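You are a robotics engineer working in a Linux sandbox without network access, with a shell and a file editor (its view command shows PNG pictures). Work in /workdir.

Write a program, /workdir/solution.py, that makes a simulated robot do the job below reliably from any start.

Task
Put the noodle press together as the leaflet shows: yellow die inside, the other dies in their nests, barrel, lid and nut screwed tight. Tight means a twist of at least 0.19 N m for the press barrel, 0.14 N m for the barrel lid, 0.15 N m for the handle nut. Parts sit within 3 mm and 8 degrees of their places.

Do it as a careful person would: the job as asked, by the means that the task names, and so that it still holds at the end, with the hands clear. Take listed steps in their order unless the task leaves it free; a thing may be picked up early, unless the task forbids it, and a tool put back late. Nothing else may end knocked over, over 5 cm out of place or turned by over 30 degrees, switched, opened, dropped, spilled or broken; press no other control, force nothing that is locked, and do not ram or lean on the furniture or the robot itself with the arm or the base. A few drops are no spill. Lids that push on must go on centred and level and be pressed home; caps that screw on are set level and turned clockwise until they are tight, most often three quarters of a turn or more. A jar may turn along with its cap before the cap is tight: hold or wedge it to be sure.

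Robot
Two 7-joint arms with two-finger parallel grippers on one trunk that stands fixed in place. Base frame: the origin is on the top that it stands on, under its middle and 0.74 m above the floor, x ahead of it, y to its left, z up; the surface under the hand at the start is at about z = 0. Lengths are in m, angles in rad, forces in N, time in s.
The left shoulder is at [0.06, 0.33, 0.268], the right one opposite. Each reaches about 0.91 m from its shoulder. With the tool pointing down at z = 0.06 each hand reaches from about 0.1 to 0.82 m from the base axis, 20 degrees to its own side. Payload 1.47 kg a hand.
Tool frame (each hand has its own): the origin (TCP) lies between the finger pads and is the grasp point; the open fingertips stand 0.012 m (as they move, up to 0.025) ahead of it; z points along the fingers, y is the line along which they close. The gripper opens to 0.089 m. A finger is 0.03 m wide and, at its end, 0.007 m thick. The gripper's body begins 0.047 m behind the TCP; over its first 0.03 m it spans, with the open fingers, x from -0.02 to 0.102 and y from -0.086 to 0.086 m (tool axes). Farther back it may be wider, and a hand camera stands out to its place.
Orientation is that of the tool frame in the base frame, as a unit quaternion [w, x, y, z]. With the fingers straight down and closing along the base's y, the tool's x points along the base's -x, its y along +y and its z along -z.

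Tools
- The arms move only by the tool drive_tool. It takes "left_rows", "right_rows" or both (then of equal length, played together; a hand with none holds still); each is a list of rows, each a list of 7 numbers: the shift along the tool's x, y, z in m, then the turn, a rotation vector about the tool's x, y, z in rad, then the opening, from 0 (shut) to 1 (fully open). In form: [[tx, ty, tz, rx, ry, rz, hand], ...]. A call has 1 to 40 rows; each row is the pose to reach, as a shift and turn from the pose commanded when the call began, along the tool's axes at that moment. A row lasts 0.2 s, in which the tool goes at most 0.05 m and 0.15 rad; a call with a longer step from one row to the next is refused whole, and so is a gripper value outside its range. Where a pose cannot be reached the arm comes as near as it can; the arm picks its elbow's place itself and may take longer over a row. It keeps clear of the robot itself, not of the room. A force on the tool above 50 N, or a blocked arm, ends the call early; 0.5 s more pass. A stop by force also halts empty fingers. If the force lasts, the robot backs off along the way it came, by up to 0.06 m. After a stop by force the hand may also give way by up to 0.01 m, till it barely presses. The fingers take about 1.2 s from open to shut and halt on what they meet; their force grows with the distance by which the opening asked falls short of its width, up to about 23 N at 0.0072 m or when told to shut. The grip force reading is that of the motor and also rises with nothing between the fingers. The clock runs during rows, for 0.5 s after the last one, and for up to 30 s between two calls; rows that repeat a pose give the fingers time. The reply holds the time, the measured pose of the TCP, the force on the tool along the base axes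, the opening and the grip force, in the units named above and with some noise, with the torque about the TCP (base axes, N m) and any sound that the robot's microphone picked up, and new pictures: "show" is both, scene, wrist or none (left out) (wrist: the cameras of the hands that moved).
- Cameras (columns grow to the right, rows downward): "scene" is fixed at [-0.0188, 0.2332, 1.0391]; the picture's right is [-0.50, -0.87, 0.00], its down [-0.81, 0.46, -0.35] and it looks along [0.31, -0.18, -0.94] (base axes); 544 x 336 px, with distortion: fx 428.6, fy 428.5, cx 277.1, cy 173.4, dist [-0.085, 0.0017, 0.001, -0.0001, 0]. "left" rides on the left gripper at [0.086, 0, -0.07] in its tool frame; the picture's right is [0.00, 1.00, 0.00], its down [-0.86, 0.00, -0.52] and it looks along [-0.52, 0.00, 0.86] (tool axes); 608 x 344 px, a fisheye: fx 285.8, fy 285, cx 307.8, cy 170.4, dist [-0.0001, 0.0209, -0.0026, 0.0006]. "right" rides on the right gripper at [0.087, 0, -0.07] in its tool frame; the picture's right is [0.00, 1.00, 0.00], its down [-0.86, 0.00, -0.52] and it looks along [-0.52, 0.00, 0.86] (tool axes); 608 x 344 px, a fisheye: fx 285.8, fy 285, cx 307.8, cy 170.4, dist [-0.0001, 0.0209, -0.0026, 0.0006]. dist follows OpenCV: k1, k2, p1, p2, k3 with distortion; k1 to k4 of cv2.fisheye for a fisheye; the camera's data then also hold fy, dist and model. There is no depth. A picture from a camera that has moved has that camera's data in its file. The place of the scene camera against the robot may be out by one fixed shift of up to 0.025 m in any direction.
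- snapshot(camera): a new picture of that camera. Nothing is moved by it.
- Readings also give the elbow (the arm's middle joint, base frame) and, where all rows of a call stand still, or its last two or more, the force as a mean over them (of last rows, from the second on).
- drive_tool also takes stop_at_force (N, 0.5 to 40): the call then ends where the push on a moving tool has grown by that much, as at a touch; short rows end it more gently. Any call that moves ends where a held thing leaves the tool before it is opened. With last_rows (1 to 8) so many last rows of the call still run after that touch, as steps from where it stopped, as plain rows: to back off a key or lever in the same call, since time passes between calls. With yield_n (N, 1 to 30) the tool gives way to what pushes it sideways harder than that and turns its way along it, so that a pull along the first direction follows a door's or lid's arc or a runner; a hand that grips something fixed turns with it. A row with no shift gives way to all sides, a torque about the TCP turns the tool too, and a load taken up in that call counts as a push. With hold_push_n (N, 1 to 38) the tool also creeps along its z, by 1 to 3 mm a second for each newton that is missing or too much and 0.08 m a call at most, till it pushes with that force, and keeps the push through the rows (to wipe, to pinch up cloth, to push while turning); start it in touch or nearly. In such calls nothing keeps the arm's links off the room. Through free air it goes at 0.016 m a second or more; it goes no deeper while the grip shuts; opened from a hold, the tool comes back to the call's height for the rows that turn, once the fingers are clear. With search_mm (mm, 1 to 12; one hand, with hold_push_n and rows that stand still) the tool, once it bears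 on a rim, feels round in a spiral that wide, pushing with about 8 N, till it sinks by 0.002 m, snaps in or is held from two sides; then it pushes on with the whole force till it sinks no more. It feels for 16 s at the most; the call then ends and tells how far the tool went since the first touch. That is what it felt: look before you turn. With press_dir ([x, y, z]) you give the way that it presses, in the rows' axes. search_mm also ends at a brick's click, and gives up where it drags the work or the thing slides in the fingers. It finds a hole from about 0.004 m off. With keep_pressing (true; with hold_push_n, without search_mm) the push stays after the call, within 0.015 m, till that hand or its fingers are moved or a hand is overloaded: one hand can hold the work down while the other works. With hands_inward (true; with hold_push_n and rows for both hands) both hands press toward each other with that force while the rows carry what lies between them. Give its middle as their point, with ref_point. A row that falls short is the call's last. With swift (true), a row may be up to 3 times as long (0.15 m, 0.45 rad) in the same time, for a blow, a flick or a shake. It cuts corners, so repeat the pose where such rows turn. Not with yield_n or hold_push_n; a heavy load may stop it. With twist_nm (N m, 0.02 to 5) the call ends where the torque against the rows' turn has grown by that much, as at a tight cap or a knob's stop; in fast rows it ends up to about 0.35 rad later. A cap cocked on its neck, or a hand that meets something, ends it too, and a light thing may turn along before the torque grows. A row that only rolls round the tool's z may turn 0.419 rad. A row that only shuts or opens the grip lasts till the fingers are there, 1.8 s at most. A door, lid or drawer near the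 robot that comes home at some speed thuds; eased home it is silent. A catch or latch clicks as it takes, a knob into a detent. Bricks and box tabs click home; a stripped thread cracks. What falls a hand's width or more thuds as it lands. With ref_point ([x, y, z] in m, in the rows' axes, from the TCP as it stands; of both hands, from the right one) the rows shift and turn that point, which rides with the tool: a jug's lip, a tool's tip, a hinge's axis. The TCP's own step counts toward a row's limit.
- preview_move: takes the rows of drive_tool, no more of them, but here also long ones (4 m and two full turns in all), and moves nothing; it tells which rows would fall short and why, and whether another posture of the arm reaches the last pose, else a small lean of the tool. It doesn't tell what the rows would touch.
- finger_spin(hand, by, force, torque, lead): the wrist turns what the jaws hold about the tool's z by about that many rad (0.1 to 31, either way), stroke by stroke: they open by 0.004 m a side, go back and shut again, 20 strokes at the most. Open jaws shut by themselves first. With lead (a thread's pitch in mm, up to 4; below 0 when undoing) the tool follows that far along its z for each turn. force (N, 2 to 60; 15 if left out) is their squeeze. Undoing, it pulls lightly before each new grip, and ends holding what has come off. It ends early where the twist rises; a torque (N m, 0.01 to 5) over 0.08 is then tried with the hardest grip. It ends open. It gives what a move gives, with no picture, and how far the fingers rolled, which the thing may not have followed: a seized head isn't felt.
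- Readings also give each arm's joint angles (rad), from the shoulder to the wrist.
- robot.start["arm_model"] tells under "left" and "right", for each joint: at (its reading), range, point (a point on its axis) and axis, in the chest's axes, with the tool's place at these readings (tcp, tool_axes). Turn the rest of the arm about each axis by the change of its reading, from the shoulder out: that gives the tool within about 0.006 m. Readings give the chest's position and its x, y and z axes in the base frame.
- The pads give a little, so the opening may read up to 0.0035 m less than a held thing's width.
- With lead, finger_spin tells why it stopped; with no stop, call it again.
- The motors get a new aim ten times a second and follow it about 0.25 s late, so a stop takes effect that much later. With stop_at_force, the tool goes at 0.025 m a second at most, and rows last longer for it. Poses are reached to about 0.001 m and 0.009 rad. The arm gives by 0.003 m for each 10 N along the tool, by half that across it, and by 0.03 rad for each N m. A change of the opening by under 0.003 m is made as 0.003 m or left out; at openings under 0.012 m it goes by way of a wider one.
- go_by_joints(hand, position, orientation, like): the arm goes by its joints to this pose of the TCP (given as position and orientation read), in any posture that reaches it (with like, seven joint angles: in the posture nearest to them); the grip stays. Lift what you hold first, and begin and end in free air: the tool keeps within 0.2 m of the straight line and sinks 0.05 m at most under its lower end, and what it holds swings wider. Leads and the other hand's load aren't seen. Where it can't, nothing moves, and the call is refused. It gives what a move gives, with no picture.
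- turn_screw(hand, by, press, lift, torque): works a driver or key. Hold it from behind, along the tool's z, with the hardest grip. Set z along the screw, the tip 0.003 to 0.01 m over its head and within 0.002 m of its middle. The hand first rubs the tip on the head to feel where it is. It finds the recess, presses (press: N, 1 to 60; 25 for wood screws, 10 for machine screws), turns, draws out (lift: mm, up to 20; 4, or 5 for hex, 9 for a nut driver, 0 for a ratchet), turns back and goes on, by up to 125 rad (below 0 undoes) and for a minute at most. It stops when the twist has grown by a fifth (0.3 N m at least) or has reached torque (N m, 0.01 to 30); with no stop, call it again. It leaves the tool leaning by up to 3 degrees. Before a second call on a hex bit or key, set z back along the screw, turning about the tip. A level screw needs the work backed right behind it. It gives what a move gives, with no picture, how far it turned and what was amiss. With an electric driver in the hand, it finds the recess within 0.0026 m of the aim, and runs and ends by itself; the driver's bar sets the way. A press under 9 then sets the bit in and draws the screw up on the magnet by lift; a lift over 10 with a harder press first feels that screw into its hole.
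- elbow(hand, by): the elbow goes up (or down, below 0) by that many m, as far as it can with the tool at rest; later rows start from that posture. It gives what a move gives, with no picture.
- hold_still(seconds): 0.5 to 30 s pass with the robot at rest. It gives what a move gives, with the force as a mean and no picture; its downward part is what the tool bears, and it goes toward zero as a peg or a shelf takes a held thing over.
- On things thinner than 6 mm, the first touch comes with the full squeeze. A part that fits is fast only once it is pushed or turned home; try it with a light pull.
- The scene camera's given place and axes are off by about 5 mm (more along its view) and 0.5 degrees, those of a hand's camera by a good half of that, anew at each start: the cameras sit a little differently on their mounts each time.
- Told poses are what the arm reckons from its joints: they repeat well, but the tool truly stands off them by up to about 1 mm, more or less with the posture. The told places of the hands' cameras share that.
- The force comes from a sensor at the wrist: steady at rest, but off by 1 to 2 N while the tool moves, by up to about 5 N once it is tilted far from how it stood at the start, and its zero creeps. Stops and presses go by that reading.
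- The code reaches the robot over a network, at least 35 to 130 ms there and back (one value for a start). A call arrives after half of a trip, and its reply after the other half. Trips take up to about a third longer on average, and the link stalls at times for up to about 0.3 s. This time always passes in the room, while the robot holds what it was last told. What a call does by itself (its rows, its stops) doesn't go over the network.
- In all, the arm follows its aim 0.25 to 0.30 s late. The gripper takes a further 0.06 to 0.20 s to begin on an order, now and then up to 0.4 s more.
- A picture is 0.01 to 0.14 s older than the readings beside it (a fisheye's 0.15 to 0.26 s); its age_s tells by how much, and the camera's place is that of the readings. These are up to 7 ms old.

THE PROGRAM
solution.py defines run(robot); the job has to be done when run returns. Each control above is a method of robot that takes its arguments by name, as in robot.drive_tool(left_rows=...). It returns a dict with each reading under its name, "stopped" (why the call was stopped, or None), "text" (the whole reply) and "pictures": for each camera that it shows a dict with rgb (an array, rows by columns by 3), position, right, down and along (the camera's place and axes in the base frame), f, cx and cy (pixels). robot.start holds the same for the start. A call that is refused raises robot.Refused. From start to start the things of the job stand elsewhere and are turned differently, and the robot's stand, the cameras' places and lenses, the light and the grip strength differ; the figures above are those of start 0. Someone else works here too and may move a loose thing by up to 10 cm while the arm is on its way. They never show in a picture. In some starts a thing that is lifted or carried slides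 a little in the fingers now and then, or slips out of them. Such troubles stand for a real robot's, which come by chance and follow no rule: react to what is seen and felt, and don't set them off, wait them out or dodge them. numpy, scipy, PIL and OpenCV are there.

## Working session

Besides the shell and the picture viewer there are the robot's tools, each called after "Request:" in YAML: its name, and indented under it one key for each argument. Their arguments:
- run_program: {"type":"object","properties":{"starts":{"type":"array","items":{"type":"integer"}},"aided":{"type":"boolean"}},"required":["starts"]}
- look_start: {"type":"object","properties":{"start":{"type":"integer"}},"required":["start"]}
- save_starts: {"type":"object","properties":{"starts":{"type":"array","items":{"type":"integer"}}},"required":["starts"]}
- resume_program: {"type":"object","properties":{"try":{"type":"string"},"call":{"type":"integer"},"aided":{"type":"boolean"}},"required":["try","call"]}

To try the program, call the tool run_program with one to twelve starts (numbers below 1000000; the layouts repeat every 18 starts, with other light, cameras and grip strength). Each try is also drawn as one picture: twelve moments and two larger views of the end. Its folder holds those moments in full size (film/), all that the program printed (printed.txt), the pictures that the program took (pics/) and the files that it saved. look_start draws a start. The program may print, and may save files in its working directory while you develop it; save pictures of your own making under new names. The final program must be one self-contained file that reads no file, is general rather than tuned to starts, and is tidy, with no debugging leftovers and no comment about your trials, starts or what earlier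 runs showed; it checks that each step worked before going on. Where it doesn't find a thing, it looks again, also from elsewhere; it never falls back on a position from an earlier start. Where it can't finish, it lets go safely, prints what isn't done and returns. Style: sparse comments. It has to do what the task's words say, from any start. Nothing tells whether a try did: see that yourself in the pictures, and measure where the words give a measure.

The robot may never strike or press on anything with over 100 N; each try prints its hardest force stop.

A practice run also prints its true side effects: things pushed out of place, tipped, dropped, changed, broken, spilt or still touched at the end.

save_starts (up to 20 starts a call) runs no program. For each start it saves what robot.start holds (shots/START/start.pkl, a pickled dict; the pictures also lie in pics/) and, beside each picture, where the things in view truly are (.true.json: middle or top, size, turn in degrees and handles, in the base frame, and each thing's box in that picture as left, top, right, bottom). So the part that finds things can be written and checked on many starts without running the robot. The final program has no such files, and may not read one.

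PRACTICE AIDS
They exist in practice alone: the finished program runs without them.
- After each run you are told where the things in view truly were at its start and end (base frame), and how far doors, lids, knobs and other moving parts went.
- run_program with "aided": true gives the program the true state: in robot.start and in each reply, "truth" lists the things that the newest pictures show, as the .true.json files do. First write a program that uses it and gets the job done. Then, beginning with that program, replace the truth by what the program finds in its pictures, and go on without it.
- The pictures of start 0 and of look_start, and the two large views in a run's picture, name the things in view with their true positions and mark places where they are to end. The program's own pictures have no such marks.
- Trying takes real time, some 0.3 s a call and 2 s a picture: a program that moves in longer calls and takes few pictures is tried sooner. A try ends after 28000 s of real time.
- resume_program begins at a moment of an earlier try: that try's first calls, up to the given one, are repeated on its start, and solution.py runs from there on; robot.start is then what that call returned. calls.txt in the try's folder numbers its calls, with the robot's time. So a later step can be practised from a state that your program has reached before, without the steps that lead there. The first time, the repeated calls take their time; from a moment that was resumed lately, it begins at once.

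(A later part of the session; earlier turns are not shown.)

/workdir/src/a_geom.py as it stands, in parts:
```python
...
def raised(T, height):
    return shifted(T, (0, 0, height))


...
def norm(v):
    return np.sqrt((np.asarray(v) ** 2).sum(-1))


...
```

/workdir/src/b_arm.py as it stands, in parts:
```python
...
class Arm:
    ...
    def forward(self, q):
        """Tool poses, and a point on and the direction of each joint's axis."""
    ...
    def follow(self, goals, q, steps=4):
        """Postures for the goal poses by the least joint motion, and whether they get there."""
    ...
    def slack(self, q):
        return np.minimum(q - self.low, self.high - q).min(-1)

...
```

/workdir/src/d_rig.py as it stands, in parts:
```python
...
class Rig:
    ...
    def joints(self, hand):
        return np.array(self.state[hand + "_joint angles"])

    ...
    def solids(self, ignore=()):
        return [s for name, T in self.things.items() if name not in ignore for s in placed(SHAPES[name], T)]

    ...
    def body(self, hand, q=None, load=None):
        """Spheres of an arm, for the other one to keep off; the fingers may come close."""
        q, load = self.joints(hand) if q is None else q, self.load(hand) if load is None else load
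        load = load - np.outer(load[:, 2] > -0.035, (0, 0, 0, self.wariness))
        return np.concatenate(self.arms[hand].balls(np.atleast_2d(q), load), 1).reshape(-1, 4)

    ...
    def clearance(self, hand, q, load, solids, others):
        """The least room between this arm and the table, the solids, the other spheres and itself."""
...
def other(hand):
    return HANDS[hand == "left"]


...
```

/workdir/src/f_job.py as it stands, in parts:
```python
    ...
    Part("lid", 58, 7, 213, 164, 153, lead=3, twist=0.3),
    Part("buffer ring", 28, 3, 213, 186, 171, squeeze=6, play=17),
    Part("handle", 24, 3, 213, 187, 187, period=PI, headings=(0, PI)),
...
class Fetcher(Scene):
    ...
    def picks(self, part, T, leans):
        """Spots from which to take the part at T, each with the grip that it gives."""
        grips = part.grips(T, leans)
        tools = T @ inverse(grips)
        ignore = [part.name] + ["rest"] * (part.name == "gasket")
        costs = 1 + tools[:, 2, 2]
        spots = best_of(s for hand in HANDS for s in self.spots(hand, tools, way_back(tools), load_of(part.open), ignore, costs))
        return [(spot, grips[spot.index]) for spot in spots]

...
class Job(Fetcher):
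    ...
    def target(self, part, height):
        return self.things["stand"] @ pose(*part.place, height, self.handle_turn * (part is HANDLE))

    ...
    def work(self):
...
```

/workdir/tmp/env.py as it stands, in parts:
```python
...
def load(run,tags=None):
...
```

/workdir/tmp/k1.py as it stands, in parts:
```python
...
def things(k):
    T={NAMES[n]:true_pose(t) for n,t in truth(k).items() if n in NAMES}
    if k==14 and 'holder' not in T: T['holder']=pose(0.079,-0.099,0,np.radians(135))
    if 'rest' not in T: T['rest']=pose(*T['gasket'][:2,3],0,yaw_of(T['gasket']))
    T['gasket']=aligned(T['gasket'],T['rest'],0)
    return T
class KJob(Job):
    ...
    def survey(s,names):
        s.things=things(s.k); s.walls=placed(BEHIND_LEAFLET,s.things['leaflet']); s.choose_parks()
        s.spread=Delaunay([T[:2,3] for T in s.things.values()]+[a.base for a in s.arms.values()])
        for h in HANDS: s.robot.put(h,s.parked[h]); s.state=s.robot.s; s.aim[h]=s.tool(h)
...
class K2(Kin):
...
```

```bash
cd /workdir; export OMP_NUM_THREADS=1 OPENBLAS_NUM_THREADS=1; (python tmp/k1.py 0 1 2 3 4 5 6 7 8 > tmp/o0.txt 2>&1 &); timeout 560 python tmp/k1.py 9 10 11 12 14 15 16 17 > tmp/o1.txt 2>&1; sleep 20; cat tmp/o0.txt tmp/o1.txt
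```

```text
0 38s n=371 green:r0.3 orange:r0.5 blue:l0.7/30 >0.3[0.37 0.24] blue:r0.3 holder:l0.2 yellow:r0.5/30 >0.2[0.37 0.24] yellow:r0.3 gasket:l0.7 barrel:l0.4/25 >1.3[ 0.29 -0.23] barrel:l0.2 plunger:l0.4 lid:r0.6/30 >0.4[ 0.28 -0.27] lid:l0.4 buffer:r0.8/30 >0.8[ 0.16 -0.03] buffer:l0.4 hold l0.8+0.4 15 handle:l0.3 nut:l0.5/30 >0.2[ 0.16 -0.09] nut:l0.3 hold l0.8+0.5 15
1 50s n=278 green:r0.3 orange:l0.3 blue:l0.4 holder:l0.2 yellow:l0.4 gasket:r0.2 barrel:r0.4/25 >0.2[ 0.37 -0.42] barrel:r2.2/25 >0.6[ 0.37 -0.46] barrel:r0.3 plunger:r0.0 lid:r0.2 buffer:r1.2 hold r0.7+0.4 0 handle:r0.5 nut:r0.4 hold r0.6+0.5 0
Traceback (most recent call last):
  File "/workdir/tmp/k1.py", line 43, in <module>
    try: j.work()
         ~~~~~~^^
  File "/workdir/src/f_job.py", line 334, in work
    self.tighten(part)
    ~~~~~~~~~~~~^^^^^^
  File "/workdir/src/f_job.py", line 299, in tighten
    spot = self.turners(part)[0]
           ~~~~~~~~~~~~~~~~~~^^^
IndexError: list index out of range
2 58s n=106 green:l0.3 orange:r0.5/30 >0.2[0.28 0.09] orange:l0.6 blue:l0.3 holder:r0.1 !!holder: no free way for the right arm!! yellow:r0.2 !!yellow die: no free way for the right arm!! gasket:r0.3 !!barrel: no hand gets at the barrel!!
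3 36s n=340 green:r0.4 orange:l1.4/30 >0.3[0.16 0.  ] orange:r0.5 blue:l0.3 holder:l0.2 yellow:r0.3 gasket:l0.5/30 >0.3[0.44 0.43] gasket:l0.5 barrel:l0.4/25 >1.0[ 0.32 -0.11] barrel:l0.0 plunger:r2.4/30 >0.0[ 0.31 -0.12] plunger:l0.0 lid:l0.4/30 >0.2[ 0.31 -0.12] lid:l0.2 buffer:r0.6 hold l0.8+0.4 45 handle:r0.3 nut:l0.3 hold l0.8+0.5 45
4 48s n=307 green:r0.3 !!green die: no free way for the right arm!! orange:l0.8 blue:l0.3 holder:l0.3 yellow:r0.4/30 >0.3[0.28 0.09] yellow:l0.5 gasket:r0.2 barrel:r1.4/25 >0.6[ 0.37 -0.52] barrel:r0.2 plunger:r0.3 lid:l1.4/30 >0.2[ 0.43 -0.3 ] lid:r0.3 buffer:r0.7 hold r0.7+0.4 165 handle:r0.4 nut:l0.5 hold r0.7+0.5 165
5 35s n=362 green:l0.4 orange:r0.3 blue:r0.5/30 >0.7[0.16 0.03] blue:r0.4 holder:l1.1/30 >0.2[0.37 0.27] holder:r0.2 yellow:l0.3 gasket:l0.3 barrel:l0.7/40 >2.7[ 0.32 -0.12] barrel:l0.0 plunger:l0.3/30 >0.2[ 0.31 -0.12] plunger:l0.0 lid:r1.5/30 >0.3[ 0.31 -0.12] lid:l0.2 buffer:l0.5/30 >0.4[ 0.31 -0.12] buffer:l0.3 hold l0.8+0.4 60 handle:r0.5 nut:l0.3 hold l0.8+0.5 -300
6 31s n=309 green:l0.3 orange:l0.4 blue:r0.3 holder:r0.1 yellow:r0.3 gasket:l0.6 barrel:l1.2/40 >2.6[ 0.16 -0.  ] barrel:r0.2 plunger:r0.0 lid:l0.5/30 >0.2[ 0.19 -0.03] lid:l0.3 buffer:l0.5/30 >0.3[ 0.19 -0.03] buffer:l0.4 hold r0.8+0.4 135 handle:r0.7/30 >0.4[ 0.28 -0.42] handle:r1.5 nut:r0.5 hold r0.8+0.5 135
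7 30s n=308 green:l0.7 orange:l0.8 blue:r0.3 holder:r0.2 yellow:r0.4/30 >0.2[0.4  0.27] yellow:r0.4 gasket:l0.2 barrel:r0.4/25 >0.8[ 0.43 -0.02] barrel:l0.0 plunger:r0.4 lid:r0.2 buffer:l0.5/30 >0.3[ 0.4 -0.3] buffer:r0.5 hold l0.7+0.4 75 handle:l0.3 nut:l0.3 hold l0.7+0.5 75
8 37s n=344 green:l0.5 orange:r0.4/30 >0.2[0.37 0.18] orange:r0.3 blue:l0.3 holder:l0.6/30 >0.1[0.34 0.51] holder:l0.4 yellow:r0.5/30 >0.2[0.37 0.18] yellow:r0.2 gasket:r0.6 barrel:r0.3/25 >0.6[ 0.46 -0.08] barrel:l0.0 plunger:r0.2 lid:r0.4 buffer:l0.5/30 >0.3[ 0.4  -0.15] buffer:l0.3 hold l0.6+0.4 180 handle:r0.8/30 >0.2[ 0.4  -0.36] handle:r0.5 nut:l0.3 hold l0.6+0.5 180
9 69s n=320 green:l0.5/30 >0.3[ 0.16 -0.09] green:l0.3 orange:l0.5/30 >0.3[ 0.28 -0.24] orange:l0.3 blue:l0.3 holder:r0.2 yellow:l1.2 gasket:r0.4/30 >0.3[0.18 0.05] gasket:r0.5 barrel:r0.3/25 >0.6[ 0.58 -0.22] barrel:r0.0 plunger:r0.2 lid:r0.2 buffer:r1.2 hold r0.8+0.4 105 handle:r0.3 nut:r0.4 hold r0.8+0.5 105
10 69s n=319 green:r0.6/30 >0.3[0.28 0.09] green:r0.3 orange:l0.5 blue:l0.6/30 >0.3[0.37 0.45] blue:l0.5 holder:l0.9/30 >0.1[0.37 0.48] holder:l0.3 yellow:l0.3 gasket:l0.4 barrel:r0.2 >0.3[0.16 0.  ] barrel:l0.3/25 >0.6[ 0.17 -0.  ] barrel:r0.2 plunger:l0.0 lid:l0.2 buffer:r0.8 hold l0.8+0.5 300 handle:l1.5 !!handle: no free way for the left arm!! nut:l0.5/30 >0.2[ 0.37 -0.21] nut:l0.3 hold l0.8+0.6 300
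11 29s n=286 green:l0.3 orange:l0.3 blue:r0.3 holder:r0.4/30 >0.2[0.43 0.15] holder:r0.1 yellow:l0.3 gasket:r0.2 barrel:r1.9/25 >0.6[ 0.37 -0.43] barrel:r0.3 plunger:r0.2 lid:r0.2 buffer:r0.4 hold l0.8+0.4 225 handle:l1.3 nut:r0.8 hold l0.8+0.5 225
12 32s n=286 green:r0.3 orange:l0.3 blue:l0.3 holder:r0.6 yellow:l0.3 gasket:r0.2 barrel:r0.7/40 >2.6[ 0.43 -0.46] barrel:r0.1 plunger:r0.0 lid:r0.7/30 >0.2[ 0.28 -0.6 ] lid:r0.4 buffer:r0.3 hold r0.5+0.4 0 handle:r0.8 nut:r4.3 hold r0.5+0.5 0
14 80s n=254 green:r0.8/30 !!green die: no free way for the right arm!! orange:l0.6 blue:r1.2/30 >0.3[0.19 0.03] blue:l0.5 holder:r2.4 yellow:l0.5 gasket:l1.2 barrel:l0.8/40 >2.8[ 0.36 -0.  ] barrel:r0.1 !!barrel: no free way for the left arm!! plunger:r0.0 lid:r0.2 buffer:r0.5 hold l1.0+0.6 180 handle:r0.3 nut:r1.1 hold l1.0+0.7 180
15 46s n=296 green:r0.4 orange:r0.5/30 >0.3[0.37 0.27] orange:r0.4 blue:r0.3 holder:r0.3/30 >0.1[0.37 0.21] holder:r0.1 yellow:r1.5 gasket:l0.4 barrel:r0.2 >0.2[ 0.43 -0.33] barrel:l0.4/25 >0.6[ 0.43 -0.32] barrel:r0.1 plunger:r1.2 lid:r0.4 buffer:l0.3 hold r0.9+0.4 285 handle:l0.6 nut:l0.3 hold r0.9+0.5 285
16 30s n=246 green:r0.6 orange:l0.6 blue:l0.3 holder:l0.8/30 >0.2[0.37 0.39] holder:l0.5 yellow:l0.3 gasket:l0.4 barrel:l0.3/25 >0.6[ 0.17 -0.  ] barrel:r0.2 plunger:l0.0 lid:l0.2 buffer:l2.8 hold r0.7+0.4 180 handle:l0.4 nut:l0.3 hold r0.7+0.5 180
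17 43s n=290 green:l0.3 orange:r0.3 blue:l0.3 holder:r0.1 yellow:l0.4 gasket:r0.2 barrel:r1.1/25 >0.6[ 0.4 -0.4] barrel:r0.2 plunger:r0.4 lid:l0.4/30 >0.3[ 0.19 -0.03] lid:l0.3 buffer:r0.8/30 >0.2[ 0.37 -0.45] buffer:r0.6 hold r0.8+0.4 90 handle:r0.3 !!nut: no hand gets at the nut!! hold r0.8+0.5 90
```

```bash
cd /workdir; sed -i 's/costs = 1 + tools\[:, 2, 2\]/costs = 5 * (1 + np.minimum(tools[:, 2, 2], -0.86))/' src/f_job.py; cat > tmp/k2.py <<'E'
exec(open('/workdir/tmp/k1.py').read().split("if __name__")[0])
class J(KJob):
    def route(s,h,goal):
        try: return super().route(h,goal)
        except Trouble:
            arm=s.arms[h]; load=s.load(h); ends=np.array([s.joints(h),goal]); 
            print('NOWAY',h,s.held[h] and s.held[h][0],'ends',ends,'tools',arm.forward(ends)[0][:,:3,3],'room',s.clearance(h,ends,load,s.solids(),s.body(other(h))),sep='\n')
            for z in (0.05,0.1,0.15,0.2):
                q,there=arm.follow(raised(arm.forward(ends)[0],z),ends,8); print(z,there,arm.slack(q),s.clearance(h,q,load,s.solids(),s.body(other(h))))
            pickle.dump((h,ends,s.things,s.held,s.state),open(f'tmp/noway{s.k}.pkl','wb'))
            raise SystemExit
for k in map(int,sys.argv[1:]):
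    j=J(K2(k)); j.k=k; j.out=[]
    try: j.work()
    except SystemExit: pass
    print(k,' '.join(j.out),flush=True)
E
export OMP_NUM_THREADS=1 OPENBLAS_NUM_THREADS=1; (python tmp/k2.py 2 4 > tmp/o0.txt 2>&1 &); timeout 560 python tmp/k2.py 14 10 > tmp/o1.txt 2>&1; sleep 2; cat tmp/o0.txt tmp/o1.txt
```

```text
NOWAY
right
holder
ends
[[ 0.859  0.159  0.002  1.966 -0.     1.017  0.835]
 [-0.094 -0.418  0.566  2.621 -2.859 -0.898 -2.547]]
tools
[[ 0.39   0.054  0.188]
 [ 0.21  -0.214  0.152]]
room
[0.097 0.01 ]
0.05 [ True  True] [1.285 0.185] [ 0.097 -0.018]
0.1 [ True  True] [1.402 0.169] [ 0.097 -0.045]
0.15 [ True  True] [1.548 0.153] [ 0.097 -0.07 ]
0.2 [ True  True] [1.482 0.134] [ 0.097 -0.095]
2 green:l0.3 orange:r1.0/30 >0.2[0.28 0.09] orange:l0.6 blue:l0.3 holder:r0.1
NOWAY
right
green die
ends
[[ 0.557  0.015  0.001  2.182  0.     0.945 -1.974]
 [-0.452 -0.424  1.127  2.705 -2.544 -0.721 -1.467]]
tools
[[ 0.447 -0.089  0.175]
 [ 0.179 -0.168  0.082]]
room
[0.105 0.017]
0.05 [ True  True] [1.064 0.472] [ 0.145 -0.   ]
0.1 [ True  True] [1.081 0.403] [ 0.14 -0.02]
0.15 [ True  True] [1.081 0.359] [ 0.133 -0.047]
0.2 [ True  True] [1.081 0.272] [ 0.124 -0.072]
4 green:r0.3
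NOWAY
right
None
ends
[[-1.344 -0.58   0.     2.129  0.     1.593 -3.141]
 [ 2.287 -0.328  0.077  2.508 -0.12   1.466 -0.247]]
tools
[[ 0.127 -0.622  0.38 ]
 [-0.081 -0.147  0.179]]
room
[0.119 0.046]
0.05 [ True  True] [-0.087  0.751] [0.108 0.036]
0.1 [ True  True] [-0.087  0.768] [0.094 0.031]
0.15 [ True  True] [-0.087  0.771] [0.065 0.03 ]
0.2 [ True  True] [-0.087  0.773] [0.031 0.024]
14 green:r1.4/30
10 green:r1.1/30 >0.3[0.28 0.09] green:r0.3 orange:l0.5 blue:l1.1/30 >0.3[0.37 0.45] blue:l0.5 holder:l1.4/30 >0.1[0.37 0.48] holder:l0.3 yellow:l0.3 gasket:l0.4 barrel:r0.2 >0.3[0.16 0.  ] barrel:l0.7/25 >0.6[ 0.17 -0.  ] barrel:r0.2 plunger:l0.0 lid:l0.2 buffer:r0.8 hold l0.8+0.5 300 handle:l1.4 nut:l1.0/30 >0.2[ 0.37 -0.21] nut:l0.3 hold l0.8+0.6 300
```

```bash
cd /workdir; cat > tmp/k3.py <<'E'
exec(open('/workdir/tmp/k1.py').read().split("if __name__")[0])
for k,name in((17,'nut'),(12,'nut'),(16,'buffer ring'),(3,'plunger'),(2,'plunger'),(14,'holder'),(14,'green die'),(13,'nut')):
    j=KJob(K2(k)); j.k=k; j.survey([]); i=[p.name for p in PARTS].index(name)
    for p in PARTS[:i]: j.things[p.name]=j.target(p,p.home)
    p=PARTS[i]; T=j.things[name]; print(k,name,T[:2,3],[norm(T[:2,3]-a.base).round(3) for a in j.arms.values()])
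    for lean in(0,20,30,40,50,-20,-30,-40,-50):
        P=j.picks(p,T,[np.radians(lean)]); print('  ',lean,len(P),[f'{s.hand[0]}{s.cost:.1f}' for s,g in P[:3]],P[0][0].posture if P else '')
E
python tmp/k3.py
```

```text
17 nut [ 0.144 -0.254] [np.float64(0.59), np.float64(0.113)]
   0 0 [] 
   20 0 [] 
   30 0 [] 
   40 0 [] 
   50 0 [] 
   -20 0 [] 
   -30 0 [] 
   -40 2 ['l3.4', 'r3.7'] [1.075 0.15  0.087 2.144 0.97  0.746 1.343]
   -50 0 [] 
12 nut [ 0.174 -0.532] [np.float64(0.87), np.float64(0.232)]
   0 2 ['r2.2', 'r2.7'] [-0.558 -0.946 -0.46   2.846 -0.394  1.216 -2.546]
   20 10 ['r1.0', 'r1.0', 'r1.1'] [-2.131 -0.708  0.993  2.485  0.423  1.462  2.549]
   30 10 ['r1.4', 'r1.4', 'r1.4'] [-1.684 -0.492  0.943  2.471  0.038  1.373  2.359]
   40 10 ['r1.4', 'r1.4', 'r1.4'] [ 0.394 -1.18  -1.406  2.153 -0.526  1.797 -1.989]
   50 11 ['r1.4', 'r1.4', 'r1.5'] [-2.454  0.478  1.169  2.017 -0.031  1.727 -2.592]
   -20 12 ['r0.9', 'r0.9', 'r1.0'] [-1.025 -0.364  0.017  2.509 -0.033  1.344 -0.098]
   -30 10 ['r1.1', 'r1.1', 'r1.1'] [-1.005 -0.131  0.014  2.309 -0.044  1.486 -0.077]
   -40 10 ['r2.6', 'r2.6', 'r2.6'] [-0.987  0.086  0.009  2.106 -0.051  1.647 -0.064]
   -50 0 [] 
16 buffer ring [ 0.209 -0.172] [np.float64(0.524), np.float64(0.217)]
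   0 6 ['l2.8', 'l2.8', 'l2.8'] [ 1.281  0.225  0.001  1.909 -0.     1.007  1.221]
   20 19 ['l0.6', 'l0.6', 'l0.7'] [ 0.931  0.261  0.174  1.877  0.342  1.083 -1.883]
   30 20 ['l1.0', 'l1.0', 'l1.1'] [ 0.767  0.324  0.244  1.823  0.469  1.177 -2.027]
   40 18 ['l1.1', 'l1.1', 'l1.2'] [ 0.744  0.696  0.287  1.292  0.367  1.61  -2.264]
   50 16 ['l1.2', 'l1.2', 'l1.2'] [ 0.425  0.543  0.464  1.672  0.576  1.38  -2.169]
   -20 18 ['l0.6', 'l0.6', 'l0.6'] [1.057 0.512 0.117 1.47  0.17  1.432 0.666]
   -30 19 ['l1.0', 'l1.0', 'l1.0'] [0.843 0.53  0.224 1.496 0.323 1.434 0.899]
   -40 17 ['l3.0', 'l3.0', 'r3.0'] [0.744 0.696 0.287 1.293 0.367 1.61  0.878]
   -50 0 [] 
3 plunger [ 0.158 -0.295] [np.float64(0.633), np.float64(0.104)]
   0 0 [] 
   20 0 [] 
   30 0 [] 
   40 0 [] 
   50 1 ['r4.1'] [ 0.052 -0.319  0.631  2.272 -0.052  1.975  2.835]
   -20 0 [] 
   -30 2 ['r2.9', 'r4.9'] [ 0.898 -0.715 -0.351  2.47  -0.134  1.876  0.194]
   -40 2 ['r1.8', 'r2.2'] [ 0.42  -0.429  0.022  2.354 -0.026  1.914 -0.052]
   -50 5 ['r1.3', 'r1.5', 'l2.1'] [ 0.429 -0.217  0.021  2.233 -0.03   1.997 -0.042]
2 plunger [ 0.124 -0.434] [np.float64(0.767), np.float64(0.122)]
   0 0 [] 
   20 0 [] 
   30 2 ['r3.6', 'r4.6'] [-0.974 -0.866 -0.486  2.538  0.006  1.788 -2.333]
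   40 5 ['r1.6', 'r1.6', 'r1.7'] [-1.096 -0.612  0.586  2.417 -0.061  1.846  2.524]
   50 6 ['r1.4', 'r1.5', 'r1.7'] [-0.981 -0.412 -0.696  2.332  0.137  1.919 -2.631]
   -20 4 ['r2.0', 'r2.0', 'r2.0'] [-1.428 -0.911  0.329  2.554  0.128  1.798 -0.392]
   -30 6 ['r1.4', 'r1.4', 'r1.6'] [-0.954 -0.595  0.022  2.433 -0.026  1.826 -0.075]
   -40 6 ['r1.1', 'r1.1', 'r1.3'] [-0.926 -0.366  0.009  2.302 -0.034  1.902 -0.054]
   -50 8 ['r0.9', 'r1.0', 'r1.1'] [-0.932 -0.157  0.022  2.174 -0.037  1.996 -0.048]
14 holder [ 0.079 -0.099] [np.float64(0.43), np.float64(0.232)]
   0 1 ['r3.9'] [ 2.032 -0.972 -0.481  2.822 -0.413  1.261  2.664]
   20 2 ['l3.5', 'r4.3'] [ 1.28  -0.017  0.019  2.18   0.378  1.105 -2.036]
   30 3 ['l1.0', 'r1.5', 'r2.0'] [ 0.889  0.068  0.294  2.106  0.493  1.226 -2.187]
   40 4 ['l1.2', 'r1.4', 'l2.2'] [ 0.961  0.173  0.113  2.014  0.595  1.373 -2.312]
   50 4 ['l1.5', 'r1.8', 'l2.5'] [ 0.344  0.369  0.711  1.932  0.511  1.421 -2.273]
   -20 4 ['r2.9', 'l3.5', 'r4.3'] [ 0.948 -0.6    0.02   2.705 -2.745 -0.881 -1.229]
   -30 2 ['l1.4', 'r1.9'] [1.097 0.066 0.081 2.104 0.506 1.232 0.944]
   -40 2 ['l4.1', 'r4.5'] [0.961 0.173 0.113 2.014 0.595 1.372 0.829]
   -50 0 [] 
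14 green die [-0.037 -0.171] [np.float64(0.51), np.float64(0.186)]
   0 0 [] 
   20 5 ['r1.4', 'r1.6', 'r1.7'] [ 2.239 -0.579  0.067  2.681 -0.085  1.368  2.817]
   30 6 ['r1.5', 'l1.5', 'r1.6'] [ 1.298 -0.613  0.978  2.503  0.219  1.49   2.488]
   40 11 ['l1.3', 'l1.3', 'l1.4'] [ 2.566  0.867 -0.801  1.229  0.006  1.65   2.137]
   50 8 ['l1.4', 'r1.4', 'r1.5'] [ 2.47   1.054 -0.721  0.905 -0.082  1.882  2.16 ]
   -20 4 ['r1.4', 'r1.6', 'r2.8'] [ 2.728 -0.619 -0.38   2.67  -0.286  1.417 -0.098]
   -30 4 ['r1.4', 'l1.5', 'r1.5'] [ 2.287 -0.328  0.077  2.508 -0.12   1.466 -0.247]
   -40 6 ['r3.9', 'l4.0', 'r4.0'] [ 2.337 -0.101  0.07   2.333 -0.146  1.592 -0.191]
   -50 0 [] 
13 nut [ 0.244 -0.234] [np.float64(0.593), np.float64(0.207)]
   0 1 ['l2.9'] [ 0.682  0.569  0.74   1.563 -0.406  1.169  1.269]
   20 15 ['l0.6', 'l0.6', 'l0.8'] [ 1.184  0.153  0.051  2.117  0.106  0.531 -0.263]
   30 16 ['l1.0', 'l1.0', 'l1.0'] [ 0.807  0.684  0.279  1.276  0.314  1.409 -2.025]
   40 16 ['l1.1', 'l1.1', 'l1.1'] [ 0.563  0.502  0.411  1.665  0.556  1.144 -1.927]
   50 18 ['l1.1', 'l1.2', 'l1.3'] [ 0.428  0.587  0.488  1.631  0.64   1.221 -2.028]
   -20 15 ['l0.6', 'l0.6', 'l0.6'] [0.971 0.568 0.153 1.413 0.26  1.285 1.173]
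   -30 16 ['l1.0', 'l1.0', 'l1.0'] [0.807 0.683 0.28  1.277 0.314 1.409 1.116]
   -40 16 ['l2.6', 'r2.7', 'l2.7'] [0.563 0.502 0.411 1.665 0.557 1.144 1.214]
   -50 0 [] 
```

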